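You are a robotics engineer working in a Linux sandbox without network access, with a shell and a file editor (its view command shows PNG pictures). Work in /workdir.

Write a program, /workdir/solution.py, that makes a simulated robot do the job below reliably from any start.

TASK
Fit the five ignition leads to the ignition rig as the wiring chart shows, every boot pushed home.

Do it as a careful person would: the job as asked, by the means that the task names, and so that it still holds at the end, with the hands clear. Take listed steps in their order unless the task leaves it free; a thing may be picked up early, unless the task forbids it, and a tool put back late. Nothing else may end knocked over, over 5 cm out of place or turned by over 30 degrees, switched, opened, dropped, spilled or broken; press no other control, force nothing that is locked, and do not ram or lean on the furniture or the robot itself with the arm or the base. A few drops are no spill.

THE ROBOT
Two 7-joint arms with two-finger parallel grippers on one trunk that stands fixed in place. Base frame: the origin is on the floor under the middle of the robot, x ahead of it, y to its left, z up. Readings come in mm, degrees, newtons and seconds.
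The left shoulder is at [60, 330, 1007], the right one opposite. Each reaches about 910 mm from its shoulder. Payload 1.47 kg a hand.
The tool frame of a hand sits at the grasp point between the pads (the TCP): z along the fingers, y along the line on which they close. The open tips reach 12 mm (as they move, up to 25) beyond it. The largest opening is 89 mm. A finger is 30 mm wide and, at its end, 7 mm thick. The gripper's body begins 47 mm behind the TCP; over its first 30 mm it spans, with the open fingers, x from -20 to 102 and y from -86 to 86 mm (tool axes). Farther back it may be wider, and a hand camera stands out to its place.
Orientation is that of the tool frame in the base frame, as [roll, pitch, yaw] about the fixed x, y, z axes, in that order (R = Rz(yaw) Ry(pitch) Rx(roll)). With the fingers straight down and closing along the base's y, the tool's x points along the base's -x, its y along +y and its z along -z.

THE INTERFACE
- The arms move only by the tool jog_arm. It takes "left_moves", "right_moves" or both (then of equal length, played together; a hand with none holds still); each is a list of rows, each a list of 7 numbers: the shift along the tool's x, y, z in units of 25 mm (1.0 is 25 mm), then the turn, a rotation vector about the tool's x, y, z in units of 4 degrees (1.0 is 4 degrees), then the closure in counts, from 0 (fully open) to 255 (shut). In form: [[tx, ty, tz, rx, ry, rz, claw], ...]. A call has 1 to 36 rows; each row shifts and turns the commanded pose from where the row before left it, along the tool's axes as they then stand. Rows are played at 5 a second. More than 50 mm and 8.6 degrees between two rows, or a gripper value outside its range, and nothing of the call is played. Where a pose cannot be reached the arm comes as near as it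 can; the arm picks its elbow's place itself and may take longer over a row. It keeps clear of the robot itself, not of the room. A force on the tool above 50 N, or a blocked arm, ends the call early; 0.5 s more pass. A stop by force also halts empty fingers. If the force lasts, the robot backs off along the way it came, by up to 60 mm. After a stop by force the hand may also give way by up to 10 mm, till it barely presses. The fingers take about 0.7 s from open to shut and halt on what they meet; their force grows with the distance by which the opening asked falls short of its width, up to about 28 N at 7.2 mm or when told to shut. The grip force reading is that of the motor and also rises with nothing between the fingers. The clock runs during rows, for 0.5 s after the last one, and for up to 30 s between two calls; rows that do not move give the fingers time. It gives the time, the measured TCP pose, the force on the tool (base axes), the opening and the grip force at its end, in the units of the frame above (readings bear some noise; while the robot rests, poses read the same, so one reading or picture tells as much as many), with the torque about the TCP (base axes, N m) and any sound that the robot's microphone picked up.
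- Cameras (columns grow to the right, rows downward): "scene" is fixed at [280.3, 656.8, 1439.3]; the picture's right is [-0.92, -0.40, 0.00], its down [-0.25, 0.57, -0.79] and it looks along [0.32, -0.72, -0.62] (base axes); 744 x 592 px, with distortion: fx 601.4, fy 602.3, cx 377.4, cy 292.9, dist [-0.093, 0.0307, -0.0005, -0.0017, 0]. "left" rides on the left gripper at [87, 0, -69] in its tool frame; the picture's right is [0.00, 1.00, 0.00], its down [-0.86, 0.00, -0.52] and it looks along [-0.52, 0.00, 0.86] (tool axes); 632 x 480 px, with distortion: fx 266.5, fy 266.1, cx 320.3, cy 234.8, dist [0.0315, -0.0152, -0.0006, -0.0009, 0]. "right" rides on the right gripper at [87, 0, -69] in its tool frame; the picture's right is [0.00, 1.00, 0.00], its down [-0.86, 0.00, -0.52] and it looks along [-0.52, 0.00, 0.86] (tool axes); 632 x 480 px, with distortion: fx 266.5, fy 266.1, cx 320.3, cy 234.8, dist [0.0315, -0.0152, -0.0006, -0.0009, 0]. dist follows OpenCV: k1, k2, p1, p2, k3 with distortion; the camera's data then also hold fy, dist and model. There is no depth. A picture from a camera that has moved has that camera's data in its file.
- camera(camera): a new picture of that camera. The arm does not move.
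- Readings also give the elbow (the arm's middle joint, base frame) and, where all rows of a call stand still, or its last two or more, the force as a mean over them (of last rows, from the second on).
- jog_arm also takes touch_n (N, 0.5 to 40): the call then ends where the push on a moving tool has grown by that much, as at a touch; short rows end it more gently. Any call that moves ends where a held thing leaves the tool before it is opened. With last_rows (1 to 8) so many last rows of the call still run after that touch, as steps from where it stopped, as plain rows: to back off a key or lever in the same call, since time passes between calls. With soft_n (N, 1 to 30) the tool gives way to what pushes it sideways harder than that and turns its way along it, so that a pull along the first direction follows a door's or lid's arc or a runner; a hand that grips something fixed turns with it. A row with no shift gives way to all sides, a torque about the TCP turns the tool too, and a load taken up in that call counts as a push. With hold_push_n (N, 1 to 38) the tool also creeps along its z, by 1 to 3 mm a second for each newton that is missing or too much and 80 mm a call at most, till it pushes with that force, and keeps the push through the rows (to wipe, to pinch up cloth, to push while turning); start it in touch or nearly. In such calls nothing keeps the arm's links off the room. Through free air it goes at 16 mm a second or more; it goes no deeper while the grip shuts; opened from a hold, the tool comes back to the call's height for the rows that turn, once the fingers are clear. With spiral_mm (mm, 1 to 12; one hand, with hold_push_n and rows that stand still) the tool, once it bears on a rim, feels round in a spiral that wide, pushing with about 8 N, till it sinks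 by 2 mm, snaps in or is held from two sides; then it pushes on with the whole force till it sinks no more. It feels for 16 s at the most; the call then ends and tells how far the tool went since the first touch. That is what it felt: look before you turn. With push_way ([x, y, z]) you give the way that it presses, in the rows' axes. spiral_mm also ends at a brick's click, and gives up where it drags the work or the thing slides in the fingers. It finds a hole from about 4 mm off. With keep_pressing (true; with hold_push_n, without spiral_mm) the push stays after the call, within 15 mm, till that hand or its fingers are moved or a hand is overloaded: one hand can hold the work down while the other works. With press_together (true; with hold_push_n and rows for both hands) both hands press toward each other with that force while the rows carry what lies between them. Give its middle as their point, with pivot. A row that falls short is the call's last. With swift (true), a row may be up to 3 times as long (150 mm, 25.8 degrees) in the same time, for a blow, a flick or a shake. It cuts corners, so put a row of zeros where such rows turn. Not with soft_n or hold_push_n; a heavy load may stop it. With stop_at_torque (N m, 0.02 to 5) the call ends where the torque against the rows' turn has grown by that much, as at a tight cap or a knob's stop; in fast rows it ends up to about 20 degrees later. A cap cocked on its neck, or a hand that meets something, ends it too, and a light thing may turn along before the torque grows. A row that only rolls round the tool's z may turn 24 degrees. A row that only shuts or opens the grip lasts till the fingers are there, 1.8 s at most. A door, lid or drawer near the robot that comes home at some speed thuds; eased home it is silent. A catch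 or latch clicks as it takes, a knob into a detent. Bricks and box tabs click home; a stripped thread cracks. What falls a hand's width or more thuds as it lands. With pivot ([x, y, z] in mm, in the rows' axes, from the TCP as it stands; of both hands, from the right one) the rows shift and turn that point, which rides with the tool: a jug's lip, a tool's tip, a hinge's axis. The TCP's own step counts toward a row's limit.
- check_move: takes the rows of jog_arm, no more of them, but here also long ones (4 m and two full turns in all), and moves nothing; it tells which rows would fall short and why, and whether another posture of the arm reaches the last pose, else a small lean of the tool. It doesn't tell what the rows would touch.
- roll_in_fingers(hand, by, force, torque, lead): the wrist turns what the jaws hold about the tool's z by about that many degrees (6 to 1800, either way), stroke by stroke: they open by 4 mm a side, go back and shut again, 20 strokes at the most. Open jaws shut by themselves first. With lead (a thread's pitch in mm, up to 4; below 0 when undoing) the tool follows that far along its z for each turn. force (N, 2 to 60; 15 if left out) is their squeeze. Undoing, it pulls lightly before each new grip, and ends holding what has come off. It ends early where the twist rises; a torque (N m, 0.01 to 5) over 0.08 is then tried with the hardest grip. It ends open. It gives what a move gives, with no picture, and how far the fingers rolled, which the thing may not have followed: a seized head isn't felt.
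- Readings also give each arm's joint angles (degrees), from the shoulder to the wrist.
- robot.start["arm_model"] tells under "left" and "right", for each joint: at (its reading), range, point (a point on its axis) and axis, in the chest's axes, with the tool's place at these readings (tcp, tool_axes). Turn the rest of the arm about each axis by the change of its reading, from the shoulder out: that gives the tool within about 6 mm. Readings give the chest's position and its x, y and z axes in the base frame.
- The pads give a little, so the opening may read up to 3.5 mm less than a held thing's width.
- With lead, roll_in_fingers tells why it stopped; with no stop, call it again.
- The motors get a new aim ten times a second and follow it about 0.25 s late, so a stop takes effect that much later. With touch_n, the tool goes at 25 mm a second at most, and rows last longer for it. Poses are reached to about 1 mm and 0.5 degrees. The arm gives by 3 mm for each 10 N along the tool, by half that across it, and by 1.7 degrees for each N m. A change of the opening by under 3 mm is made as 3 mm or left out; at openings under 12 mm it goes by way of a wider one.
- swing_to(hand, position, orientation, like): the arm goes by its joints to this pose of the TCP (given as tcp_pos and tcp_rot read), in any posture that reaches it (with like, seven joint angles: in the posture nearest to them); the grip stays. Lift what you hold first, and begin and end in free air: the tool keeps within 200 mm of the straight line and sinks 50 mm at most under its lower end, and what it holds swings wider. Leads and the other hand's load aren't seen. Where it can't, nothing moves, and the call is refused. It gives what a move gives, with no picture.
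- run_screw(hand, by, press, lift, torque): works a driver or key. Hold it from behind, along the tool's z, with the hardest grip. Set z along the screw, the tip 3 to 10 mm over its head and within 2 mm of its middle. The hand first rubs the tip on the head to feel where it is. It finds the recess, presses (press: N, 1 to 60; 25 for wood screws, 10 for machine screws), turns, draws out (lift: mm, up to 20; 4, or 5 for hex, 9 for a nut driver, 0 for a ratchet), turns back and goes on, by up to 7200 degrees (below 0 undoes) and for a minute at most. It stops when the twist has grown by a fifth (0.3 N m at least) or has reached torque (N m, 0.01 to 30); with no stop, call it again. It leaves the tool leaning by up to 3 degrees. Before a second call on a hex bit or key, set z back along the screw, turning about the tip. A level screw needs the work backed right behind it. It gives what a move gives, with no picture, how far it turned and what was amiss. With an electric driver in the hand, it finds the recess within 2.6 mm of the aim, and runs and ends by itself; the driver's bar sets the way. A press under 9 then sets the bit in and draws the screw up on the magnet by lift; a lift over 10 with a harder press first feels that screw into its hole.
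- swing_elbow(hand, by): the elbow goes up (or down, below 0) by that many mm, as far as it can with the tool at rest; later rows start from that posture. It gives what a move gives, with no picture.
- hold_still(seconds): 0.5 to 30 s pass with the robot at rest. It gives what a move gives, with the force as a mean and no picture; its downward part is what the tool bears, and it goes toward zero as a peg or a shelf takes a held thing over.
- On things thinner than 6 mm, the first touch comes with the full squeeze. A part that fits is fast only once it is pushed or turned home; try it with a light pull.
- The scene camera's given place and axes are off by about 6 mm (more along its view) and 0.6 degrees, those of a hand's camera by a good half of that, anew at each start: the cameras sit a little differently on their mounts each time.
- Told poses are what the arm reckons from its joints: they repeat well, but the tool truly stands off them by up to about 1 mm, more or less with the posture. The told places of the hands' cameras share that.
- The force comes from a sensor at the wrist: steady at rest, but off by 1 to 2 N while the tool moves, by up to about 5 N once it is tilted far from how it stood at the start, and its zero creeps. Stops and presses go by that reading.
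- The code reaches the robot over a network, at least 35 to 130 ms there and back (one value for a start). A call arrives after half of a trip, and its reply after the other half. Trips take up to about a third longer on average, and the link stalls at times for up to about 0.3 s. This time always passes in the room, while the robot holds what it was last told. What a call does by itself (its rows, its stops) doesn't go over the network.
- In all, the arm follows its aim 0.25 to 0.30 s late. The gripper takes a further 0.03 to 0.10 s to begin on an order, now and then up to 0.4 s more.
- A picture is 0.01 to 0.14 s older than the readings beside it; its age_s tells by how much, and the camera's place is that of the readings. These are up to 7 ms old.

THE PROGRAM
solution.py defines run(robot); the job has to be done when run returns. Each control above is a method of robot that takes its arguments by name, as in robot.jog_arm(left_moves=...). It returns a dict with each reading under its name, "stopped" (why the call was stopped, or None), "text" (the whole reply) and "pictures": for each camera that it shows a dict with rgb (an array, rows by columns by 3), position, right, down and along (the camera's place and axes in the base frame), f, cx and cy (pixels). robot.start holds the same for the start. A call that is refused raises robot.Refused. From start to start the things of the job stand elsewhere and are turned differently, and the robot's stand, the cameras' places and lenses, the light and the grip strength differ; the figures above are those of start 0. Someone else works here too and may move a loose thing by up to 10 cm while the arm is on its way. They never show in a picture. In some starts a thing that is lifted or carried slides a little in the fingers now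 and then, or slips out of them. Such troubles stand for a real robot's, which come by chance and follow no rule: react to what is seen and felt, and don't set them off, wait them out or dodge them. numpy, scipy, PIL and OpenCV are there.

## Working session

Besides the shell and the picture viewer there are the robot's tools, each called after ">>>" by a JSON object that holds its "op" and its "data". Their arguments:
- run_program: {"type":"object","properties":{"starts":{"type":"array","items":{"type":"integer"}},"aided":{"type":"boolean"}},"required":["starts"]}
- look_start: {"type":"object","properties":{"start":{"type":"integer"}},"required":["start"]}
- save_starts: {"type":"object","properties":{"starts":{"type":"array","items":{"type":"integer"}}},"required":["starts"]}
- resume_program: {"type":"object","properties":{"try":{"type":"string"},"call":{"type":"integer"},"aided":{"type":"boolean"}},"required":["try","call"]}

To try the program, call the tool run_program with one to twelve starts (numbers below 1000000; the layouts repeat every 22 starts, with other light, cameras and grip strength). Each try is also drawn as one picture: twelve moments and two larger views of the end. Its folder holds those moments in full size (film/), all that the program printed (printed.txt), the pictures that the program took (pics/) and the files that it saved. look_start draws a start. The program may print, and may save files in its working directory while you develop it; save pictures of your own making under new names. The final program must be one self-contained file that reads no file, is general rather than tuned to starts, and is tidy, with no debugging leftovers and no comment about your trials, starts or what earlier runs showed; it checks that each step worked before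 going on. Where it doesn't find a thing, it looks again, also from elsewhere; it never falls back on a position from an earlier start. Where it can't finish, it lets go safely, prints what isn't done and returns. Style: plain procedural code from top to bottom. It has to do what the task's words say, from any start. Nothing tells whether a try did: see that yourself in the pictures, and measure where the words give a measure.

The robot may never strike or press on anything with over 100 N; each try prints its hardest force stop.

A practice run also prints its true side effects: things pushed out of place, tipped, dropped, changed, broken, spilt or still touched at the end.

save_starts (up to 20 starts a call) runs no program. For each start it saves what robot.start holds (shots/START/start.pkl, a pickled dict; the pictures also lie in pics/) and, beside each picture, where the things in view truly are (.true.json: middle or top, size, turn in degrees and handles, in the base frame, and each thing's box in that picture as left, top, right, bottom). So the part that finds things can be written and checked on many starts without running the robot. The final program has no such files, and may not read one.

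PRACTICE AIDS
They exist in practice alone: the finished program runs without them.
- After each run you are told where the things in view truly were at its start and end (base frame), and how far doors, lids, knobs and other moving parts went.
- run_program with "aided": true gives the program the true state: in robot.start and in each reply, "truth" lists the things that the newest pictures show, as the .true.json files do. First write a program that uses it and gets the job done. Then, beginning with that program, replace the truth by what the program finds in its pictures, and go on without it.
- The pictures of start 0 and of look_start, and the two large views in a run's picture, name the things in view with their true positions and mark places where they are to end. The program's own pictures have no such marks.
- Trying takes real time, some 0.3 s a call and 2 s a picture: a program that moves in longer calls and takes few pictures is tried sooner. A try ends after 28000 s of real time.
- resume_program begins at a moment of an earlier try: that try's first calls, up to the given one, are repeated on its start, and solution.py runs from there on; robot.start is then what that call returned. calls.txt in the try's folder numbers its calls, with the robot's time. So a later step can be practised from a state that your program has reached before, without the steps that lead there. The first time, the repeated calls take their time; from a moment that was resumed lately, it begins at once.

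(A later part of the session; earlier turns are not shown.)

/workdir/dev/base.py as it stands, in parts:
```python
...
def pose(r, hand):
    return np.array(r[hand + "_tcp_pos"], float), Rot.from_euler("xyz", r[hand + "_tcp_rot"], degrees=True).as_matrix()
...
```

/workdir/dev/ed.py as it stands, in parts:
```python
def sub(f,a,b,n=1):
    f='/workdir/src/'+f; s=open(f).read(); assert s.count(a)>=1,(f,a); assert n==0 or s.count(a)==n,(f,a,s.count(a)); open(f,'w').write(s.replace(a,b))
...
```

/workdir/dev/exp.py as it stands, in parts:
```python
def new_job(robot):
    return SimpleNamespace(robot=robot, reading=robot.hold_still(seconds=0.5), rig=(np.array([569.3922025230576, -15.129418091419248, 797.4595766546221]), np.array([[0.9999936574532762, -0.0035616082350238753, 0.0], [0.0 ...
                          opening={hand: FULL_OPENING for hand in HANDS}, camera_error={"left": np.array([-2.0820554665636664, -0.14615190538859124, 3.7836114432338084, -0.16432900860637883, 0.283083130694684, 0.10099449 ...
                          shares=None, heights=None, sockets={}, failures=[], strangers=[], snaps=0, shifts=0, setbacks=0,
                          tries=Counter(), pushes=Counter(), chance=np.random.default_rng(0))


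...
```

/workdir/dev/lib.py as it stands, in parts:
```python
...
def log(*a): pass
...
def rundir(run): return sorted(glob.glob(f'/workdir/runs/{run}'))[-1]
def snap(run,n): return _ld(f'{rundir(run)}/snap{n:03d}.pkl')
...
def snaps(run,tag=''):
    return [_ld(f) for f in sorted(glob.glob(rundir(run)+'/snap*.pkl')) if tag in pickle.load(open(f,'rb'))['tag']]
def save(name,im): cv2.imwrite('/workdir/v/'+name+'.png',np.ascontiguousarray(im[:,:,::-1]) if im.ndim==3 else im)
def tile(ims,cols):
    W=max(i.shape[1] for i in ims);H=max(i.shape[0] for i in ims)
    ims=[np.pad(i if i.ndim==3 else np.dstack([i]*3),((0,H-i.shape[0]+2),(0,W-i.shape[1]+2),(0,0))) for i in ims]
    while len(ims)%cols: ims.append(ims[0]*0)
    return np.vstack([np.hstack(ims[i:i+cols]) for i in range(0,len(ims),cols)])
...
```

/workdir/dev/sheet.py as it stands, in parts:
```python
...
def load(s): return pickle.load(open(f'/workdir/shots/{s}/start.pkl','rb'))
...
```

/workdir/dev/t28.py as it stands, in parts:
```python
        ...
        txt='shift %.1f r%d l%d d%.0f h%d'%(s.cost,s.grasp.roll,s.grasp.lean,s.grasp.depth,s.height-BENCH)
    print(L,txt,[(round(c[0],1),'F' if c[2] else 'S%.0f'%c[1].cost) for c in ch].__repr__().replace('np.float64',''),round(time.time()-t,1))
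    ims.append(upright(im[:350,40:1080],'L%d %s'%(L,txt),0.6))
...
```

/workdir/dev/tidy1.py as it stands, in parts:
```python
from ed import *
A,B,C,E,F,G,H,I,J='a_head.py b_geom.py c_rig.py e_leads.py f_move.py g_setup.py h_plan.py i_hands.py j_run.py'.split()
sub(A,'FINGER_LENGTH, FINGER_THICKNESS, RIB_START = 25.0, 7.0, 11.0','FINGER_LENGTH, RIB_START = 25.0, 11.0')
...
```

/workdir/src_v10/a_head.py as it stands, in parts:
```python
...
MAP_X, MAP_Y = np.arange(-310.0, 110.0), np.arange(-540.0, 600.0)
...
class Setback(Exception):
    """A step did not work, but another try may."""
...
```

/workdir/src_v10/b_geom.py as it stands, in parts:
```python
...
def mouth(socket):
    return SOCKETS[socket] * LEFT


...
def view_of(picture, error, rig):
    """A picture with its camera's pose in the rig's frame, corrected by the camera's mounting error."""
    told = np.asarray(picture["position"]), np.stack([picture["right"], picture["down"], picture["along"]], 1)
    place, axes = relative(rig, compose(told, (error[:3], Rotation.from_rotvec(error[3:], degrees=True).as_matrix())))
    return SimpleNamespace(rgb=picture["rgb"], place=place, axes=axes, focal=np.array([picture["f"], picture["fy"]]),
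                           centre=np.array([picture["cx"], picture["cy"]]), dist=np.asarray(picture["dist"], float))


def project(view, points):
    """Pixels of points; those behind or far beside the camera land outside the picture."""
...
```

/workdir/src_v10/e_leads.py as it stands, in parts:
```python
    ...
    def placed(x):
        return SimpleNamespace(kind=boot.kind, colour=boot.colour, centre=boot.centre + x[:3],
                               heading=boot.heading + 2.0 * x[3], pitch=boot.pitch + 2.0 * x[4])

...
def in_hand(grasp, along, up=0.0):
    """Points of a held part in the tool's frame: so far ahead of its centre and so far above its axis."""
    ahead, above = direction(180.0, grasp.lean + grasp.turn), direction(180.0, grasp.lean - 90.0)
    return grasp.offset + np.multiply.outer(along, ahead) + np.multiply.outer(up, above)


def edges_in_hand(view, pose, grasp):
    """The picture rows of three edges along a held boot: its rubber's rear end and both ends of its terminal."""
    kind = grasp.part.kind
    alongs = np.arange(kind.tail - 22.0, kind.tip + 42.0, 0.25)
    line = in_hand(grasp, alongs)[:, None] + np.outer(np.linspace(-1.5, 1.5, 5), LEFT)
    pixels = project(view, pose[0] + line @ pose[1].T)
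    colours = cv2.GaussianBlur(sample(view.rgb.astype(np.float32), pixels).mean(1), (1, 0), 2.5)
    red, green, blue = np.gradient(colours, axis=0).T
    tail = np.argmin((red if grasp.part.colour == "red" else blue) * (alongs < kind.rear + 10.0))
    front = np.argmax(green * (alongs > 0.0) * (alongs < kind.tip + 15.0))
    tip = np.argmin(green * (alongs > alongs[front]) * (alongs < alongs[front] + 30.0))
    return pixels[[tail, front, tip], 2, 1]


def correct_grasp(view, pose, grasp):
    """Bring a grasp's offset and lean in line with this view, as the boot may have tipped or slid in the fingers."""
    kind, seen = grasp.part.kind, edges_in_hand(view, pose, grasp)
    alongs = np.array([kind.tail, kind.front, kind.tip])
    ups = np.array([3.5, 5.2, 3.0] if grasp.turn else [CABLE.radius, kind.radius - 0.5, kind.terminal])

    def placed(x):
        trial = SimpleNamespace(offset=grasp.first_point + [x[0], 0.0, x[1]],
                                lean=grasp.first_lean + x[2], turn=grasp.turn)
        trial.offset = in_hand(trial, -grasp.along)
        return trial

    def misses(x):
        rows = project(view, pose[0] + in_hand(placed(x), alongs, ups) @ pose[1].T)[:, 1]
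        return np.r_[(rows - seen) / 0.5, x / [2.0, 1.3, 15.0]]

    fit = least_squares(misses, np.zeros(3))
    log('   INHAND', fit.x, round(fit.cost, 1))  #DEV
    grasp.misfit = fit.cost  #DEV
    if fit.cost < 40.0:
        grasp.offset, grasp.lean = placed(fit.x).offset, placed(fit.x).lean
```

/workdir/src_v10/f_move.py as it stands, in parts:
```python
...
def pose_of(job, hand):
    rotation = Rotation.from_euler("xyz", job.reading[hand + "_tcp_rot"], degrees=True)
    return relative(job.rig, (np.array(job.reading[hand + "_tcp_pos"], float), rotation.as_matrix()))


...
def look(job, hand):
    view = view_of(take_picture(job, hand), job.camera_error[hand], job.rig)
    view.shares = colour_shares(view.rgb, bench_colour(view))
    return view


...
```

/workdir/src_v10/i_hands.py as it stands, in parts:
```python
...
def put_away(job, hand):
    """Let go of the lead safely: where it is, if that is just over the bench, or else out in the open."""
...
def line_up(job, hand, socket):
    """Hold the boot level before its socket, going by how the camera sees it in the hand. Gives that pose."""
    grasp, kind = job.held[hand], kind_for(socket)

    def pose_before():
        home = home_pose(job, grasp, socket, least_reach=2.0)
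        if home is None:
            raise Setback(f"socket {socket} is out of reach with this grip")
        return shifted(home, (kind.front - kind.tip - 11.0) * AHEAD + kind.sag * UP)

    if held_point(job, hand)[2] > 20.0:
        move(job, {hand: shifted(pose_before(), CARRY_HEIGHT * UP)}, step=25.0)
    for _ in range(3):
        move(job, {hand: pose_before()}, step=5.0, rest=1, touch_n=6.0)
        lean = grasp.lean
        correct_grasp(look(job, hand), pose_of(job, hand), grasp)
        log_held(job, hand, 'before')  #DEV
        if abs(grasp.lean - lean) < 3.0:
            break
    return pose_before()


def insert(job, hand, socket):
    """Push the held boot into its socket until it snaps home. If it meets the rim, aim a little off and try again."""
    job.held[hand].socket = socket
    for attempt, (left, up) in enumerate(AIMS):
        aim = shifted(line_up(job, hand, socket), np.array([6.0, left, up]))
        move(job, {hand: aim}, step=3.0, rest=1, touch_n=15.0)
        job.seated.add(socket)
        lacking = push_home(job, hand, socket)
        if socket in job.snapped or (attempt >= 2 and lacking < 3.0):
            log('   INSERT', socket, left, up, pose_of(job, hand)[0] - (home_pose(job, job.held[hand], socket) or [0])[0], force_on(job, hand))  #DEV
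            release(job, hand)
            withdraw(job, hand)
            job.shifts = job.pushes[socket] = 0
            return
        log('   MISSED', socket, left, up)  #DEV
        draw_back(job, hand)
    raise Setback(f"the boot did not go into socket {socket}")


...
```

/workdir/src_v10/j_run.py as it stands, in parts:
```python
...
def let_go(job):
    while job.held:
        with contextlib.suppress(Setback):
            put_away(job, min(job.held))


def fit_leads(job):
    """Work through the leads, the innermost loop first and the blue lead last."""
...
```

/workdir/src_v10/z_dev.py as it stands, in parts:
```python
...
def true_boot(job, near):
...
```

```bash
cd /workdir && for d in runs/03[1-3]_* runs/04[12]_*; do echo -n "$(basename $d) chart:$(grep -c "pic.*read_chart" $d/log.txt) cal:$(grep -c "pic.*calibrate" $d/log.txt) minq:$(grep -o "quality [0-9.]*" $d/log.txt | cut -d' ' -f2 | sort -n | head -1) inhand:$(grep INHAND $d/log.txt | awk '{print $NF}' | sort -n | tail -1) | "; done | fold -w 4000; echo; grep -n "STEP\|SETBACK\|UNPLUG\|LAYOUT\|SHIFT\|HOIST\|TAUT\|INSERT\|MISSED\|OUT\|EDGE" runs/042_start171/log.txt | cut -c1-220 | sed 's/np.float64//g'
```

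```text
031_start116 chart:1 cal:10 minq: inhand:1.1 | 031_start117 chart:1 cal:12 minq: inhand:0.5 | 031_start118 chart:1 cal:10 minq: inhand:2.6 | 031_start119 chart:1 cal:10 minq: inhand:0.7 | 031_start120 chart:5 cal:10 minq: inhand: | 031_start137 chart:1 cal:10 minq: inhand:1.5 | 032_start121 chart:1 cal:11 minq: inhand:1.0 | 032_start122 chart:1 cal:11 minq: inhand:0.3 | 032_start123 chart:1 cal:10 minq: inhand:666.5 | 032_start124 chart:1 cal:11 minq: inhand:0.8 | 032_start125 chart:1 cal:10 minq: inhand:0.7 | 032_start142 chart:1 cal:10 minq: inhand:0.5 | 033_start126 chart:1 cal:10 minq: inhand:1.0 | 033_start127 chart:1 cal:10 minq: inhand:2.0 | 033_start128 chart:1 cal:10 minq: inhand:0.6 | 033_start129 chart:1 cal:10 minq: inhand:1.5 | 033_start130 chart:1 cal:10 minq: inhand:0.6 | 033_start131 chart:1 cal:11 minq: inhand:0.4 | 041_start154 chart:1 cal:10 minq: inhand:1.2 | 041_start155 chart:1 cal:10 minq: inhand:0.6 | 041_start156 chart:1 cal:10 minq: inhand:1.6 | 041_start157 chart:1 cal:10 minq: inhand:2.2 | 041_start158 chart:1 cal:11 minq: inhand:0.9 | 041_start161 chart:1 cal:10 minq: inhand:0.7 | 041_start165 chart:1 cal:11 minq: inhand:0.5 | 041_start167 chart:1 cal:10 minq: inhand:1.0 | 041_start172 chart:1 cal:10 minq: inhand:2.1 | 041_start182 chart:1 cal:10 minq: inhand:1.5 | 041_start189 chart:1 cal:10 minq: inhand:0.7 | 041_start194 chart:1 cal:10 minq: inhand:1.4 | 042_start162 chart:1 cal:10 minq: inhand:0.7 | 042_start163 chart:1 cal:10 minq: inhand:0.8 | 042_start166 chart:1 cal:10 minq: inhand:0.6 | 042_start168 chart:1 cal:10 minq: inhand:1.4 | 042_start169 chart:1 cal:10 minq: inhand:2.6 | 042_start170 chart:0 cal:0 minq: inhand: | 042_start171 chart:1 cal:11 minq: inhand:130.8 | 042_start173 chart:1 cal:10 minq: inhand:0.5 | 042_start174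 chart:1 cal:10 minq: inhand:0.1 | 042_start175 chart:1 cal:10 minq: inhand:0.6 | 042_start186 chart:1 cal:10 minq: inhand:0.4 | 042_start203 chart:1 cal:10 minq: inhand:0.6 | 
56:   OUT {}
57:STEP red 4 C 0 t 66.6
69:   HOIST left [-34.  420.  -50.2]
78:   LAYOUT left red 0.0 [-33.9 421.1 -49.2] [-175.   -85.   -59.2]
109:   OUT {}
110:STEP red 4 C 0 t 188.8
121:   SHIFT 4.7 right blue 8.0 [ -58.  -240.   -51.2] -> [-190.  -460.   -59.2] -106 41
148:   OUT {}
149:STEP red 4 C 0 t 250.5
178:   TAUT 463.2 471.3 True
204:   INSERT C 0.0 0.0 [-1.3 -0.4 -0.4] [ 0.5  0.2 -2.2]
243:   INSERT 4 0.0 0.0 [ 1.7 -0.4 -1.7] [-3.3 -0.3 -1.3]
258:   OUT {'4': (-0.75), 'C': (0.75)}
259:STEP red 3 B 0 t 361.9
270:   SHIFT 1.0 right red 8.0 [-104.  -114.   -51.2] -> [-140.  -120.   -59.2] -97 -7
278:SETBACK a finger came down on something
291:   OUT {'4': (-0.5), 'C': (0.75)}
292:STEP red 3 B 0 t 398.9
303:   SHIFT 2.0 right blue 3.5 [-106.8 -182.8  -55.7] -> [-151.4 -186.   -59.2] 89 23
327:   OUT {'4': (0.0), 'C': (0.5)}
328:STEP red 3 B 0 t 447.9
356:   TAUT 457.2 468.7 True
393:   INSERT B 0.0 0.0 [-0.3 -0.1 -1.1] [ 1.   0.8 -3.3]
428:   INSERT 3 0.0 0.0 [-0.4 -0.4 -0.6] [-4.  -1.  -1.9]
442:   OUT {'B': (0.25), '4': (-0.5), 'C': (1.25), '3': (1.0)}
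443:STEP red 2 D 0 t 557.9
451:   SHIFT 2.9 left red 9.0 [-96.  426.  -50.2] -> [-150.   370.   -59.2] 100 0
477:   OUT {'B': (0.0), '4': (-0.75), 'C': (0.75), '3': (0.75)}
478:STEP red 2 D 0 t 609.0
502:   TAUT 459.5 470.5 True
532:   INSERT D 0.0 0.0 [-0.3  0.1 -0.6] [ 0.3  0.1 -0.9]
565:   INSERT 2 0.0 0.0 [-0.2 -0.4 -0.4] [ 0.2 -1.5 -2.5]
579:   OUT {'B': (0.5), '4': (-0.5), 'D': (0.25), 'C': (1.0), '2': (0.75), '3': (0.5)}
580:STEP red 1 A 0 t 716.1
602:   TAUT 461.9 469.9 True
672:   MISSED A 0.0 0.0
717:   MISSED A 0.0 1.8
739:   INSERT A 0.0 -1.8 [ 4.5 -1.9 -1.3] [-0.4  0.2  1.9]
772:   INSERT 1 0.0 0.0 [-0.3 -0.2 -0.5] [-2.2 -1.1 -2.2]
786:   OUT {'B': (0.25), '4': (-0.25), 'D': (0.5), '1': (0.5), 'A': None, 'C': (1.5), '2': (0.5), '3': (0.5)}
787:STEP red 1 A 1 t 883.6
789:   EDGE 0.0 [-290.  -420.   -59.2] -116.0
790:SETBACK the loose end for socket A cannot be taken
801:   OUT {'B': (0.25), '4': (-0.5), 'D': (0.25), '1': (0.0), 'C': (1.5), '2': (0.5), '3': (1.0)}
802:STEP red 1 A 1 t 898.1
804:   EDGE 0.0 [-290.  -420.   -59.2] -116.0
805:SETBACK the loose end for socket A cannot be taken
816:   OUT {'B': (-0.25), '4': (-0.5), 'D': (-0.25), '1': (0.5), 'C': (1.0), '2': (0.0), '3': (0.5)}
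817:STEP red 1 A 1 t 913.0
819:   UNPLUG 1
826:   LAYOUT left red 0.0 [-44.  324.3   1.2] [-175.   -85.   -59.2]
862:   OUT {'B': (-0.25), '4': (-0.5), 'D': (0.0), '1': None, 'C': (1.25), '2': (0.5), '3': (0.5)}
863:STEP red 1 A 0 t 1054.9
885:   TAUT 458.5 467.7 True
922:   INSERT A 0.0 0.0 [ 1.6 -0.1 -1.6] [-2.1 -0.9 -1.5]
958:   INSERT 1 0.0 0.0 [ 0.3 -0.5 -0.4] [-1.  -2.3 -2.2]
972:   OUT {'B': (0.25), '4': (-0.25), 'D': (0.25), '1': (0.0), 'A': (0.0), 'C': (1.75), '2': (0.0), '3': (0.5)}
973:STEP blue middle coil 0 t 1162.9
1015:   INSERT middle 0.0 0.0 [ 1.3 -0.2 -0.1] [-2.3 -0.1  1.7]
1029:   OUT {'B': (-0.25), '4': (-0.25), 'D': (0.0), 'middle': (-0.25), '1': (0.0), 'A': (-0.25), 'C': (1.25), '2': (0.25), '3': (
1030:STEP blue middle coil 1 t 1234.9
1032:   EDGE 0.0 [-290.  -420.   -59.2] -116.0
1075:   INSERT coil 0.0 0.0 [ 2.  -0.3 -1.8] [ 2.2 -1.1 -3.9]
1089:   OUT {'B': (0.5), '4': (-0.5), 'D': (0.25), 'middle': (-0.5), '1': (0.25), 'coil': (-1.0), 'A': (0.0), 'C': (1.5), '2': (0.
```

```bash
cd /workdir && sed -n 588,746p runs/042_start171/log.txt | sed 's/ J \[.*\]//' | grep -v "push_home R" | cut -c1-170
```

```text
   GRASP left 9.0 along -11.0 turn 0.0 lean 0.0 roll 0.0 depth 6.5
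  #376 729.9 close_on L [-241.9  351.8   -4.1] [91.2 -0.   0.3] F [ 0.1 -0.1  0.4] w 24.8  
  #377 733.0 close_on L [-241.7  351.9  -31.5] [91.2  0.2 -0.1] F [ 0.1 -0.1  0.3] w 24.8  
  #378 734.3 set_opening L [-241.8  352.   -31.6] [91.2  0.2 -0.1] F [ 0.  -0.2  0.3] w 11.6  
  #379 737.9 aim_at_boot R [-164.2 -144.9   83.2] [-84.2  -7.9 -26. ] F [ 0.8 -0.5  1. ] w 88.4  
  #380 pic 82 right ['aim_at_boot', 'pick']
  #381 741.4 hover R [-230.  -164.5   27.1] [-84.   -0.2   0.3] F [ 0.5 -0.1  0.3] w 88.4  
  #382 pic 83 right ['hover', 'aim_at_boot']
   GRASP right 8.0 along -10.0 turn 0.0 lean 0.0 roll 0.0 depth 6.5
  #383 745.4 close_on R [-228.1 -165.2   -4.7] [-86.4  -0.2  -0.2] F [ 0.3 -0.1  0.6] w 23.2  
  #384 748.6 close_on R [-228.6 -164.5  -32.4] [-86.8   0.3  -0.1] F [0.5 0.  0.4] w 23.2  
  #385 749.9 set_opening R [-227.4 -164.2  -32.3] [-86.8   0.3  -0.1] F [ 0.4 -0.3  0.5] w 14.8  
  #386 751.6 fit_red L [-241.5  349.8  -11.3] [91.2  0.2 -0.1] F [-0.1  0.2 -0.1] w 11.2  
  #387 754.3 goes_taut L [-242.2  359.9  -12.1] [91.3  0.1 -0.1] F [ 0.  -2.8 -0.2] w 11.2 row 11 (left hand): the force on the tool changed by as much as was asked; the 
   TAUT 461.9 469.9 True
  #388 756.4 fit_red L [-241.8  329.8   63.3] [91.2  0.2 -0.1] F [-0.2 -0.2 -0.2] w 11.2  
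  #389 760.1 fit_red R [-80.6  60.3  63.1] [ 0.   0.2 -0. ] F [ 0.3 -0.4  0.2] w 14.8  
  #390 761.7 line_up R [-44.1  60.   62.8] [-0.1 -0.   0. ] F [ 0.6 -0.3  0.3] w 14.8  
  #391 764.8 line_up R [-43.9  59.7  17.6] [-0.1 -0.1  0.1] F [ 0.7 -0.2  0.4] w 14.8  
  #392 pic 84 right ['line_up', 'insert']
   INHAND [ -4.7   8.4 -30.6] 51.5
  #393 766.7 insert R [-38.   60.2  18.2] [-0.1 -0.1  0.1] F [ 0.5 -0.3  0.3] w 14.8  
  #394 768.5 feel_for_socket R [-35.4  60.1  18.1] [-0.1 -0.1  0.1] F [ 0.4 -0.3  0.5] w 14.8 row 6 (right hand): the force on the tool changed by as much as was asked; t
   EARLY 2.326891272060365
      push 0.0 [-0.1 -0.   0.2]
      push 0.1 [-5.1 -1.4  2. ]
      push 0.3 [-7.9 -2.6  1.5]
      push 1.0 [-9.  -1.6  0.1]
      push 1.2 [-10.7  -0.6  -1. ]
      push 1.8 [-13.8  -1.   -0.7]
      push 2.4 [-14.6  -0.8  -1.7]
      push 3.2 [-15.7   0.7  -2.6]
      push 5.0 [-17.8  -0.1  -1.5]
      push 6.2 [-19.3   0.2  -1.1]
      push 7.9 [-19.5   0.3  -1.8]
      push 9.2 [-19.9   1.2  -1.4]
      push 10.1 [-23.4  -0.8   1.9]
      push 10.4 [-27.3  -1.6   3.2]
      push 10.4 [-28.8  -1.2   2.2]
      push 10.6 [-33.1  -1.    2.2]
      push 10.6 [-35.5  -1.    3.4]
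      push 10.7 [-36.   -0.8   0.9]
      push 10.6 [-37.4  -0.1   0.9]
      push 11.5 [-37.8   0.7   0. ]
      push 12.0 [-37.7   1.8  -1.3]
      push 12.3 [-37.4   3.3  -1.7]
      push 13.8 [-37.8   2.9  -1.5]
      push 14.7 [-40.6   0.4   1.5]
      push 15.1 [-41.1   1.3   0.4]
      push 15.1 [-41.7   0.3   2. ]
      push 15.2 [-41.3   0.4   2.1]
      push 15.5 [-41.7   0.4   1.5]
      push 15.5 [-41.1   0.9   1.3]
      unloaded [-1.5  0.3  2.8]
   MISSED A 0.0 0.0
  #425 800.4 draw_back R [-43.2  60.4  13.7] [-0.4  0.5 -0.1] F [ 2.2 -0.2  3.8] w 14.8
  #426 802.1 draw_back R [-46.5  60.5  14.3] [-0.4  0.6 -0.1] F [2.2 0.  3.7] w 14.8
  #427 803.8 line_up R [-48.5  60.3  16.9] [ 0.1 -0.4 -0.3] F [1.2 0.1 2.1] w 14.8
  #428 pic 85 right ['line_up', 'insert']
   INHAND [ 9.3 -8.1 -8.9] 130.8
  #429 806.1 insert R [-41.2  59.5  20.7] [ 0.1 -0.2  0.3] F [0.  0.  1.1] w 14.8
  #430 808.8 feel_for_socket R [-29.8  60.   21.3] [ 0.1 -0.2  0.3] F [ 0.1 -0.2  0.9] w 14.8
      push 5.6 [ 0.1 -0.2 -0.2]
      push 7.2 [ 0.4 -0.2  0.1]
      push 9.2 [0.1 0.  0. ]
      push 11.2 [0.2 0.  0. ]
      push 13.1 [-0.1  0.1  0.2]
      push 15.6 [0.2 0.  0.1]
      push 15.6 [-3.6 -1.7  1.6]
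      push 15.6 [-5.4 -1.4  0.8]
      push 15.6 [-10.3  -2.9   2. ]
      push 15.4 [-13.5  -2.2   1.4]
      push 15.5 [-16.6  -1.8   1.2]
      push 15.5 [-18.7  -1.7   0.5]
      push 15.5 [-22.6  -1.3   0.2]
      push 15.5 [-24.   -0.9  -0.3]
      push 15.6 [-28.1  -0.8  -0.3]
      push 15.8 [-29.7   0.6  -1. ]
      push 16.1 [-32.9  -0.3  -0.6]
      push 16.6 [-35.2  -0.3  -1. ]
      unloaded [-1.8 -0.5 -0.1]
   MISSED A 0.0 1.8
  #449 829.7 draw_back R [-46.4  61.5  20.7] [-1.   2.4  0.5] F [ 1.3 -0.4  2.1] w 14.8
  #450 830.8 line_up R [-46.6  60.2  20.2] [0.1 0.1 0.4] F [ 1.4 -0.1  2.1] w 14.8
  #451 pic 86 right ['line_up', 'insert']
   INHAND [ 7.2 -6.  -8. ] 85.6
  #452 832.8 insert R [-41.   59.6  18.5] [ 0.1 -0.3 -0.2] F [-0.1  0.2  2. ] w 14.8
  #453 835.5 feel_for_socket R [-30.1  60.2  17.8] [ 0.1 -0.4 -0.3] F [-0.4 -0.   2.1] w 14.8
      push 5.2 [-0.3 -0.2  0.1]
      push 6.9 [ 0.1 -0.3  0.1]
      push 9.2 [-0.3 -0.1 -0.2]
      push 12.1 [0.3 0.  0.1]
      push 13.9 [ 0.4 -0.1  0.3]
      push 15.0 [0.2 0.  0.2]
      push 16.6 [-1.5 -0.8  0.3]
      unloaded [-0.3 -0.  -0.1]
   INSERT A 0.0 -1.8 [ 4.5 -1.9 -1.3] [-0.4  0.2  1.9]
  #461 843.0 set_opening R [-18.9  59.2  18.5] [ 0.1 -0.4  0.1] F [-0.   2.3  2.5] w 19.6
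  #462 844.5 withdraw R [-18.4  58.3  46.1] [ 0.1 -0.4  0.1] F [ 0.5 -0.1  0.5] w 19.6
  #463 847.3 withdraw R [-125.4 -240.6  191. ] [-8.3 -8.  -0.1] F [ 0.5 -0.1  0.7] w 88.4
  #464 849.8 line_up L [-55.7 324.9  62.9] [0.1 0.2 0.2] F [ 0.  -0.4  0.2] w 11.6
  #465 852.9 line_up L [-55.3 325.   19. ] [-0.3 -0.3  0. ] F [ 0.  -0.3  0.3] w 16.4
  #466 pic 87 left ['line_up', 'insert']
   INHAND [1.4 0.5 0.9] 0.3
```

```bash
cd /workdir/dev && cat > t75.py <<'E'
from lib import *
ims=[]
for run,n in [('042_start171',k) for k in (84,85,86)]+[('042_start171',int(os.path.basename(s['file'])[4:7])) for s in snaps('042_start171','line_up') if s['cam']=='right'][-3:-2]:
    s=snap(run,n); im=cv2.resize(s['view'].rgb[100:400,200:440],None,fx=1.7,fy=1.7,interpolation=cv2.INTER_CUBIC); cv2.putText(im,str(n),(5,18),0,0.6,(0,255,0),2); ims.append(im)
for n in (88,89,90,91):
    s=snap('042_start171',n); v=s['view']; u,w=project(v,mouth('A')).astype(int); u=np.clip(u,60,570)
    im=cv2.resize(v.rgb[w-100:w+50,u-60:u+60],None,fx=3.4,fy=3.4,interpolation=cv2.INTER_CUBIC); ims.append(im)
save('m1',tile(ims,4))
E
python3 t75.py; grep -h INHAND ../runs/*/log.txt | awk '{c=$NF; if (c>4) print}' | sort -k6 -n | tail -40; grep -l "INHAND.* [0-9][0-9][0-9]*\.[0-9]$" ../runs/*/log.txt
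```

```text
   INHAND [ 7.2 -6.  -8. ] 85.6
   INHAND [ -0.3   4.  -29.5] 10.4
   INHAND [ -4.7   8.4 -30.6] 51.5
   INHAND [ 9.3 -8.1 -8.9] 130.8
   INHAND [ 26.8 -33.2  16.4] 629.9
   INHAND [ 29.3 -33.4  15.1] 666.5
../runs/018_start79/log.txt
../runs/019_start84/log.txt
../runs/032_start123/log.txt
../runs/042_start171/log.txt
```

View /workdir/v/m1.png

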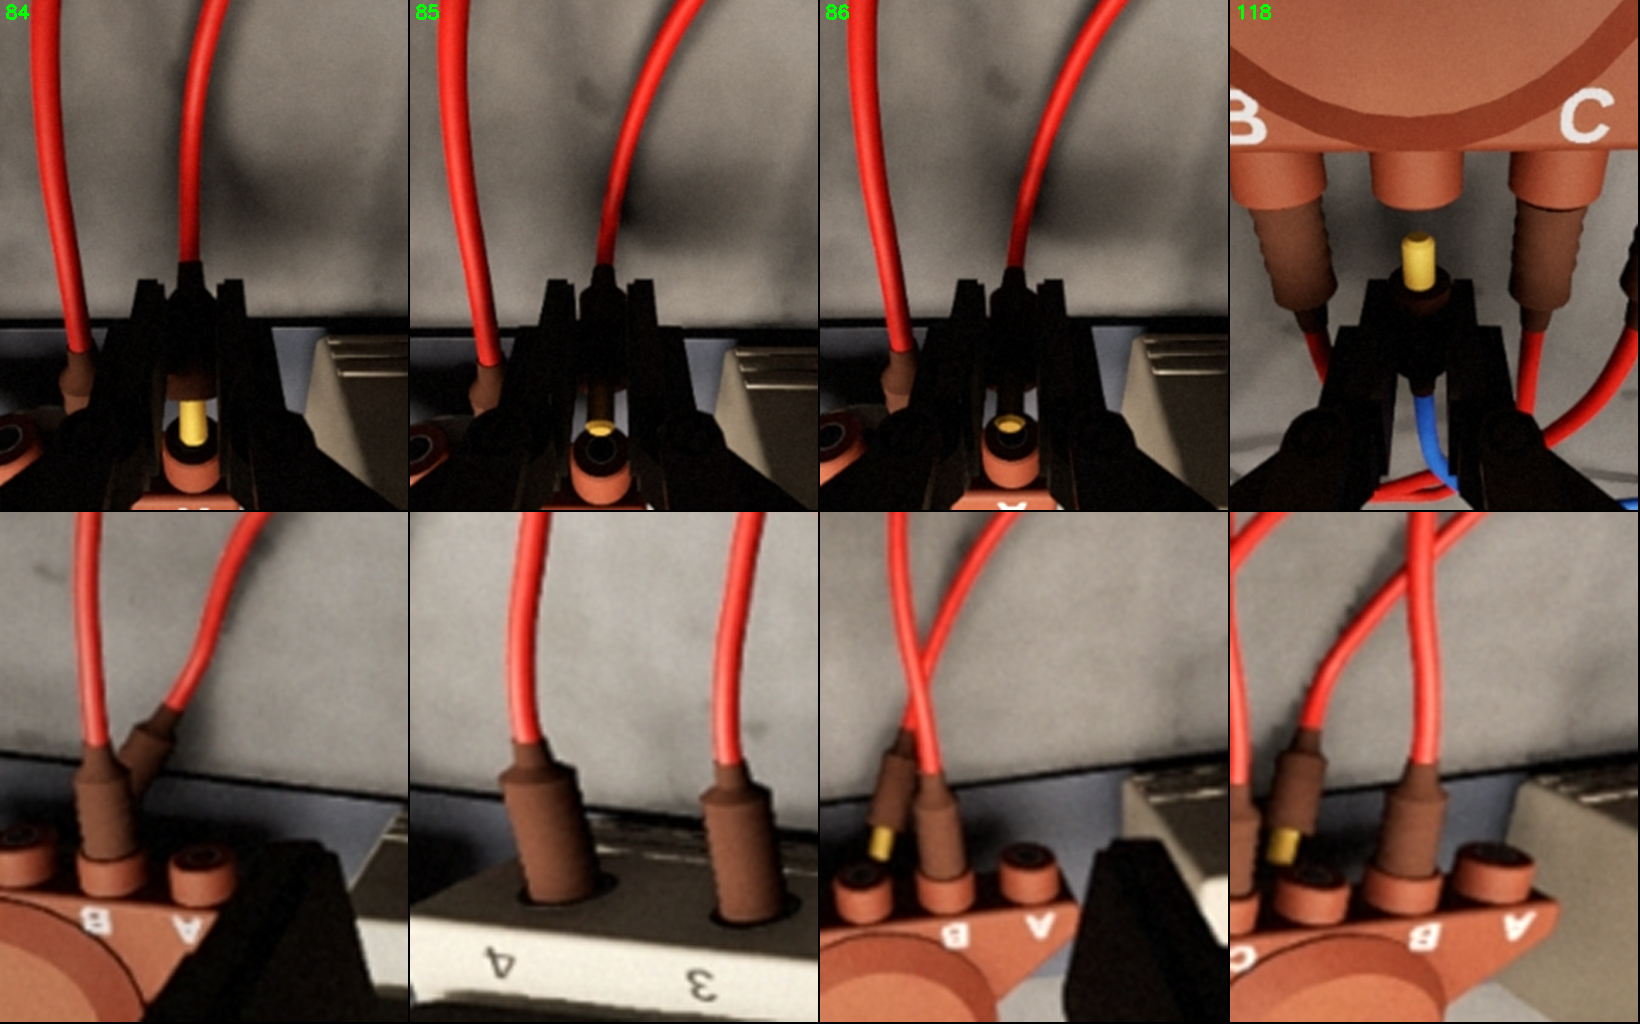

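```bash
cd /workdir && cat dev/mkexp.py dev/exp_go.py src/z_dev.py build.sh; grep -n -B3 -A3 "INHAND.* 6[0-9][0-9]\.[0-9]$" runs/032_start123/log.txt | cut -c1-150; grep -l "INHAND.*29.5" runs/*/log.txt; sed -n 385,395p runs/042_start171/calls.txt
```

```text
# usage: mkexp.py RUN SNAP  -> prints the header of an experiment run() with that run's rig and cameras
from lib import *
s=snap(sys.argv[1],int(sys.argv[2]))
fs=sorted(glob.glob(rundir(sys.argv[1])+'/snap*.pkl'))
err={}
for f in fs[::-1]:
    r=pickle.load(open(f,'rb')); err.setdefault(r['cam'],r['error'])
    if len(err)==2: break
print(f'''

def new_job(robot):
    return SimpleNamespace(robot=robot, reading=robot.hold_still(seconds=0.5), rig=(np.array({s['rig'][0].tolist()}), np.array({s['rig'][1].tolist()})), held={{}}, seated=set({s['seated']}), snapped=set({s['seated']}),
                          opening={{hand: FULL_OPENING for hand in HANDS}}, camera_error={{"left": np.array({err['left'].tolist()}), "right": np.array({err['right'].tolist()})}},
                          shares=None, heights=None, sockets={{}}, failures=[], strangers=[], snaps=0, shifts=0, setbacks=0,
                          tries=Counter(), pushes=Counter(), chance=np.random.default_rng(0))
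''')

def run(robot):
    job = new_job(robot)
    try:
        fit_leads(job)
    except Stuck as trouble:
        print("Giving up", trouble)
    print(sorted(job.snapped))


def read_chart(job):
    return [("A", "1"), ("B", "3"), ("C", "4"), ("D", "2")]


def log(*a):
    with open('log.txt', 'a') as f:
        with np.printoptions(precision=1, suppress=True, linewidth=200):
            print(*a, file=f)


def callers(depth, count=4):
    import sys
    f = sys._getframe(depth); names = []
    while f is not None and len(names) < count:
        if f.f_code.co_name not in ('play', 'try_move', 'move', 'nudge', '<module>', '<listcomp>', 'take_picture', 'look'):
            names.append(f.f_code.co_name)
        f = f.f_back
    return names


def trace(job, rows, options):
    r = job.reading
    job.calls = getattr(job, 'calls', 0) + 1
    extra = [l[:200] for l in r['text'].split('\n') if not l.startswith(('t:', 'left_', 'right_', 'chest', 'stopped')) and 'joints allow' not in l]
    parts = []
    for hand in rows:
        p, a = pose_of(job, hand)
        e = Rotation.from_matrix(a @ np.diag([-1., 1, -1])).as_euler('ZXY', degrees=True)
        parts += [hand[0].upper(), p, np.array([e[0], -e[2], e[1]]), 'F', force_on(job, hand), 'w', r[hand + '_width'], 'J', np.rint(r[hand + '_joint angles']).astype(int)]
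    log('  #%d' % job.calls, r['t'], callers(2, 1)[0], *parts, (r['stopped'] or '')[11:90], extra or '')


def keep(job, hand, reply):
    import pickle
    job.count = getattr(job, 'count', 0) + 1
    job.calls = getattr(job, 'calls', 0) + 1
    names = callers(2)
    p = dict(reply['pictures'][hand]); p['rgb'] = cv2.imencode('.png', p['rgb'])[1]
    pickle.dump(dict(cam=hand, picture=p, truth=reply.get('truth'), reading={k: v for k, v in job.reading.items() if k not in ('pictures', 'truth')},
                     error=job.camera_error[hand], rig=job.rig, held=dict(job.held), seated=sorted(job.seated),
                     tag=' '.join(names)), open('snap%03d.pkl' % job.count, 'wb'))
    log('  #%d pic' % job.calls, job.count, hand, names[:2])
    job.truth = reply.get('truth')
    return reply['pictures'][hand]


def true_boot(job, near):
    t = job.truth
    if not t:
        return None
    t = t['things'] if isinstance(t, dict) else t
    boots = [dict(b, c=relative(job.rig, (np.array(b['centre'], float), np.eye(3)))[0]) for b in t if 'boot' in b['name']]
    return min(boots, key=lambda b: length(b['c'] - near)) if boots else None


def log_truth(job, tag, boot):
    b = true_boot(job, boot.centre)
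    if b:
        log('   TRUTH', tag, boot.kind.radius, 'est', boot.centre, round(boot.heading, 1), round(boot.pitch, 1), 'err(along,across,z)',
            (boot.centre - b['c']) @ turn_about_z(boot.heading), 'yaw', b['yaw'], 'tilt', b['tilt'])


def log_held(job, hand, tag):
    place, axes = pose_of(job, hand)
    g = job.held[hand]
    b = true_boot(job, place + axes @ g.offset)
    if b:
        log('   HELD', tag, hand, 'assumed', g.offset, g.lean, 'true-assumed', (b['c'] - place) @ axes - g.offset, 'yaw', b['yaw'], 'tilt', b['tilt'])


def log_leads(job, leads):
    for lead in leads:
        log('   LEAD', lead.colour, 'bur', round(lead.buried, 1), *[(h[0], b.centre[:2].round().tolist(), int(b.heading)) for h, b in lead.ends.items()])
#!/bin/bash
cd /workdir
if [ "$1" = final ]; then
  cat src/[a-y]_*.py | grep -v '#DEV' | sed 's/  #FINAL//' > solution.py
else
  cat src/[a-y]_*.py src/z_dev.py $2 | grep -v '#FINAL' > solution.py
fi
python -m py_compile solution.py && wc -l solution.py
125-  #83 145.8 line_up L [-49.6 145.1  66.5] [ -0.3 -15.    0.2] F [-0.   0.1  0.1] w 11.2 J [ 139  -45 -108  104  -36   78 -137]  
126-  #84 149.0 line_up L [-49.6 145.1  22.2] [  0.3 -15.   -0.3] F [-0.1  0.1  0.5] w 16.3 J [ 140  -49 -112  106  -40   73 -136]  
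127-  #85 pic 23 left ['line_up', 'insert']
128:   INHAND [ 29.3 -33.4  15.1] 666.5
129-  #86 151.1 insert L [-43.5 145.   21.2] [  0.2 -15.1   0.3] F [-0.3 -0.   0.6] w 16.3 J [ 142  -50 -113  104  -40   74 -136]  
130-  #87 153.7 feel_for_socket L [-35.6 145.6  19.5] [  0.1 -15.3   0.5] F [-0.2 -0.2 -2.3] w 16.7 J [ 143  -51 -113  102  -41   75 -136] row 9 (left
131-      push 2.7 [ 0.1 -0.2 -2.9]
runs/019_start84/log.txt
385 749.9 s jog_arm
386 751.6 s jog_arm
387 754.3 s jog_arm
388 756.4 s jog_arm
389 760.1 s jog_arm
390 761.7 s jog_arm
391 764.8 s jog_arm
392 764.9 s camera
393 766.7 s jog_arm
394 768.5 s jog_arm
395 769.4 s jog_arm
```

```bash
cd /workdir/dev && python3 mkexp.py 042_start171 84 > exp.py && cat >> exp.py <<'E'

def run(robot):
    job = new_job(robot)
    job.opening = {"left": 0.0, "right": 0.0}
    for cam in ("right", "left"):
        look(job, cam)
        place, axes = pose_of(job, "right")
        b = true_boot(job, place)
        print(cam, place, b, (b['c'] - place) @ axes)
    job.truth = robot.camera(camera="scene").get("truth")
    b = true_boot(job, place)
    print(b, (b['c'] - place) @ axes)
E
python3 - <<'E'
from lib import *
s=snap('042_start171',84); print(s['held']['right'])
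E
cd .. && ./build.sh dev dev/exp.py
```

```text
namespace(hand='right', part=namespace(kind=namespace(radius=8.0, terminal=3.4, sag=0.0, tip=22.5, front=10.0, rear=-19.0, tail=-31.0, grip=-10.0), colour='red', centre=array([-227.57, -174.94,  -51.2 ]), heading=np.float64(-86.60688098141871), pitch=0.0), along=-10.0, turn=np.float64(0.0), lean=0.0, roll=0.0, opening=23.0, depth=6.5, pose=(array([-228.16, -164.96,  -32.7 ]), array([[-0.06,  1.  ,  0.  ],
       [ 1.  ,  0.06,  0.  ],
       [ 0.  ,  0.  , -1.  ]])), offset=array([-10.61,  -0.  ,  17.94]), socket='A', cost=0.0, first_point=array([-0.61, -0.  , 17.94]), first_lean=0.0)
1689 solution.py
```

>>> {"op": "resume_program", "data": {"try": "042_start171", "call": 391, "aided": true}}

```text
start 171: the program ran to its end; ended at 766 s after 4 calls; force stops 0; side effects: ignition lead a is still touched; ignition lead b is still touched; picture: runs/053_start171/film.png
truly, at the start (base frame, mm): plug lead middle [438.0, 24.0, 744.0]; long boot middle [428.0, 298.0, 748.0], turned 1.0 degrees; short boot middle [441.0, -240.0, 747.0], turned 1.0 degrees; plug lead middle [541.0, -61.0, 744.0]; long boot middle [578.0, 210.0, 755.0], turned -6.0 degrees; short boot middle [526.0, -324.0, 747.0], turned -1.0 degrees; plug lead middle [638.0, 89.0, 771.0]; long boot middle [636.0, 356.0, 748.0], turned 174.0 degrees; short boot middle [714.0, -153.0, 814.0], turned 25.0 degrees; plug lead middle [579.0, 86.0, 744.0]; long boot middle [571.0, 359.0, 748.0], turned -2.0 degrees; short boot middle [565.0, -177.0, 747.0], turned -9.0 degrees; coil lead middle [603.0, -137.0, 744.0]; short boot middle [597.0, 31.0, 748.0], turned 3.0 degrees; short boot middle [612.0, -306.0, 747.0], turned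 4.0 degrees
truly, at the end (base frame, mm): plug lead middle [491.0, 121.0, 795.0]; long boot middle [544.0, 335.0, 842.0], turned -46.0 degrees; short boot middle [642.0, -5.0, 792.0], turned 145.0 degrees; plug lead middle [520.0, -9.0, 768.0]; long boot middle [657.0, 80.0, 798.0], turned -89.0 degrees; short boot middle [659.0, -95.0, 798.0], turned 92.0 degrees; plug lead middle [520.0, 52.0, 769.0]; long boot middle [656.0, 140.0, 798.0], turned -88.0 degrees; short boot middle [660.0, -35.0, 797.0], turned 95.0 degrees; plug lead middle [540.0, 37.0, 779.0]; long boot middle [656.0, 200.0, 798.0], turned -87.0 degrees; short boot middle [660.0, -125.0, 798.0], turned 91.0 degrees; wiring chart middle [941.0, 66.0, 873.0], turned -93.0 degrees
right [-44.00324864  59.58452494  17.7810084 ] {'name': 'short boot', 'centre': [642.0, -5.0, 792.0], 'size': [16.0, 16.0, 45.0], 'yaw': 145.0, 'tilt': 129, 'foot_top_z': [770.0, 815.0], 'c': array([-27.70320147,  59.49253389,  -6.2189916 ])} [-16.34201276  -0.11338905  23.97135294]
left [-44.00324864  59.58452494  17.7810084 ] {'name': 'short boot', 'centre': [642.0, -5.0, 792.0], 'size': [16.0, 16.0, 45.0], 'yaw': 145.0, 'tilt': 129, 'foot_top_z': [770.0, 815.0], 'c': array([-27.70320147,  59.49253389,  -6.2189916 ])} [-16.34201276  -0.11338905  23.97135294]
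{'name': 'short boot', 'centre': [642.0, -5.0, 792.0], 'size': [16.0, 16.0, 45.0], 'yaw': 145.0, 'tilt': 129, 'foot_top_z': [770.0, 815.0], 'c': array([-27.70320147,  59.49253389,  -6.2189916 ])} [-16.34201276  -0.11338905  23.97135294]
```

```bash
cd /workdir/dev && cat > t76.py <<'E'
from lib import *
import multiprocessing as mp, copy
def f(run):
    out=[]
    for fn_ in sorted(glob.glob(rundir(run)+'/snap*.pkl')):
        r=pickle.load(open(fn_,'rb'))
        if 'line_up' not in r['tag']: continue
        r['picture']['rgb']=cv2.imdecode(r['picture']['rgb'],1)
        v=view_of(r['picture'],r['error'],r['rig']); g=copy.deepcopy(r['held'][r['cam']])
        if not hasattr(g,'first_point'): continue
        job=SimpleNamespace(reading=r['reading'],rig=r['rig'])
        correct_grasp(v,pose_of(job,r['cam']),g)
        out.append((round(g.misfit,1),run,fn_[-7:-4],r['cam'],g.first_lean,round(g.lean),float(g.turn)))
    return out
runs=[os.path.basename(d) for d in sorted(glob.glob('/workdir/runs/*')) if int(os.path.basename(d)[:3])>=16]
with mp.Pool(2) as p: R=sum(p.map(f,runs),[])
print(len(R)); 
for r in sorted(R)[-14:]: print(r)
E
time python3 t76.py
```

```text
794
(np.float64(3.0), '028_start114', '041', 'right', 0.0, -4, 0.0)
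(np.float64(3.2), '028_start114', '036', 'right', 0.0, -4, 0.0)
(np.float64(3.2), '028_start114', '040', 'right', 0.0, -3, 0.0)
(np.float64(3.6), '028_start114', '037', 'right', 0.0, -4, 0.0)
(np.float64(3.6), '028_start114', '038', 'right', 0.0, -3, 0.0)
(np.float64(3.7), '028_start114', '042', 'right', 0.0, -3, 0.0)
(np.float64(3.8), '025_start95', '054', 'right', 0.0, 13, 0.0)
(np.float64(3.8), '028_start114', '043', 'right', 0.0, -4, 0.0)
(np.float64(10.4), '019_start84', '047', 'right', 0.0, -30, 0.0)
(np.float64(51.5), '042_start171', '084', 'right', 0.0, 0, 0.0)
(np.float64(85.6), '042_start171', '086', 'right', 0.0, 0, 0.0)
(np.float64(130.8), '042_start171', '085', 'right', 0.0, 0, 0.0)
(np.float64(629.9), '018_start79', '023', 'left', -15.0, -15, 0.0)
(np.float64(666.5), '032_start123', '023', 'left', -15.0, -15, 0.0)
real	0m19.134s
user	0m12.262s
sys	0m4.494s
```

```bash
cd /workdir/dev && cat > t77.py <<'E'
from lib import *
ims=[]
for run,n in [('018_start79',23),('032_start123',23),('042_start171',87),('019_start84',47)]:
    s=snap(run,n); g=s['held'][s['cam']]; job=SimpleNamespace(reading=s['reading'],rig=s['rig']); pose=pose_of(job,s['cam'])
    rows=edges_in_hand(s['view'],pose,g); k=g.part.kind
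    exp=project(s['view'],pose[0]+in_hand(g,np.array([k.tail,k.front,k.tip]),np.array([3.5,k.radius-.5,k.terminal]))@pose[1].T)[:,1]
    im=cv2.resize(s['view'].rgb[140:420,240:400],None,fx=2.4,fy=2.4,interpolation=cv2.INTER_CUBIC); im=(255*(im/255.)**0.6).astype(np.uint8)
    for r in rows: cv2.line(im,(100,int((r-140)*2.4)),(160,int((r-140)*2.4)),(0,255,0),1)
    for r in exp: cv2.line(im,(230,int((r-140)*2.4)),(290,int((r-140)*2.4)),(255,255,0),1)
    ims.append(im)
save('m1',tile(ims,4))
E
python3 t77.py
```

```text
(no output)
```

View /workdir/v/m1.png

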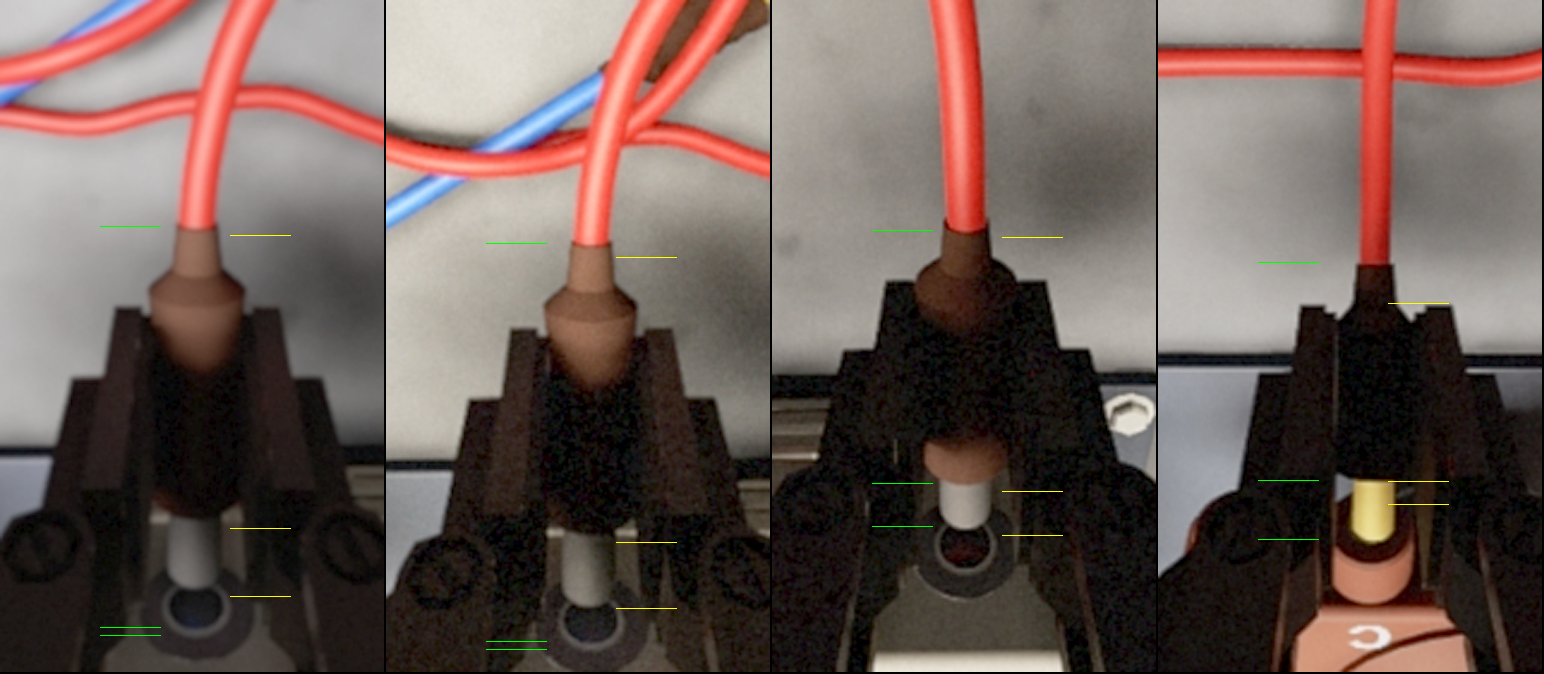

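```bash
cd /workdir/dev && cat > p_tmp.py <<'E'
from ed import *
sub('e_leads.py',"(alongs < kind.tip + 15.0))","(alongs < kind.front + 26.0))")
sub('e_leads.py','''    """Bring a grasp's offset and lean in line with this view, as the boot may have tipped or slid in the fingers."""''',
'''    """Bring a grasp's offset and lean in line with this view. False if the boot has slid too far in the fingers."""''')
sub('e_leads.py',"""        grasp.offset, grasp.lean = placed(fit.x).offset, placed(fit.x).lean
""","""        grasp.offset, grasp.lean = placed(fit.x).offset, placed(fit.x).lean
    return fit.cost < 40.0
""")
sub('i_hands.py',"""        correct_grasp(look(job, hand), pose_of(job, hand), grasp)
""","""        if not correct_grasp(look(job, hand), pose_of(job, hand), grasp) and job.setbacks < 2:
            put_away(job, hand)
            raise Setback(f"the boot has slid too far in the {hand} hand")
""")
sub('i_hands.py',"attempt >= 2 and lacking < 3.0","attempt >= 2 and abs(lacking) < 3.0")
E
python3 p_tmp.py && python3 t76.py | tail -7 && python3 mkexp.py 042_start171 84 > exp.py && python3 - >> exp.py <<'E'
from lib import *
import base64
s=snap('042_start171',84)
print(f'''
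def run(robot):
    import pickle, base64
    job = new_job(robot)
    job.opening = {{"left": 0.0, "right": 0.0}}
    job.held = pickle.loads(base64.b64decode({base64.b64encode(pickle.dumps(s['held']))!r}))
    job.sockets = {{"left": "1", "right": "A"}}
    job.heights = np.zeros((len(MAP_X), len(MAP_Y)))
    try:
        insert(job, "right", "A")
    except Setback as e:
        log('SETBACK', e)
        let_go(job)
        job.setbacks = 1
    try:
        fit_leads(job)
    except Stuck as trouble:
        print("Giving up", trouble)
    print(sorted(job.snapped))


def read_chart(job):
    return [("A", "1"), ("B", "3"), ("C", "4"), ("D", "2")]
''')
E
cd .. && ./build.sh dev dev/exp.py
```

```text
(np.float64(3.7), '028_start114', '042', 'right', 0.0, -3, 0.0)
(np.float64(3.8), '025_start95', '054', 'right', 0.0, 13, 0.0)
(np.float64(3.8), '028_start114', '043', 'right', 0.0, -4, 0.0)
(np.float64(10.4), '019_start84', '047', 'right', 0.0, -30, 0.0)
(np.float64(51.5), '042_start171', '084', 'right', 0.0, 0, 0.0)
(np.float64(85.6), '042_start171', '086', 'right', 0.0, 0, 0.0)
(np.float64(130.8), '042_start171', '085', 'right', 0.0, 0, 0.0)
1704 solution.py
```

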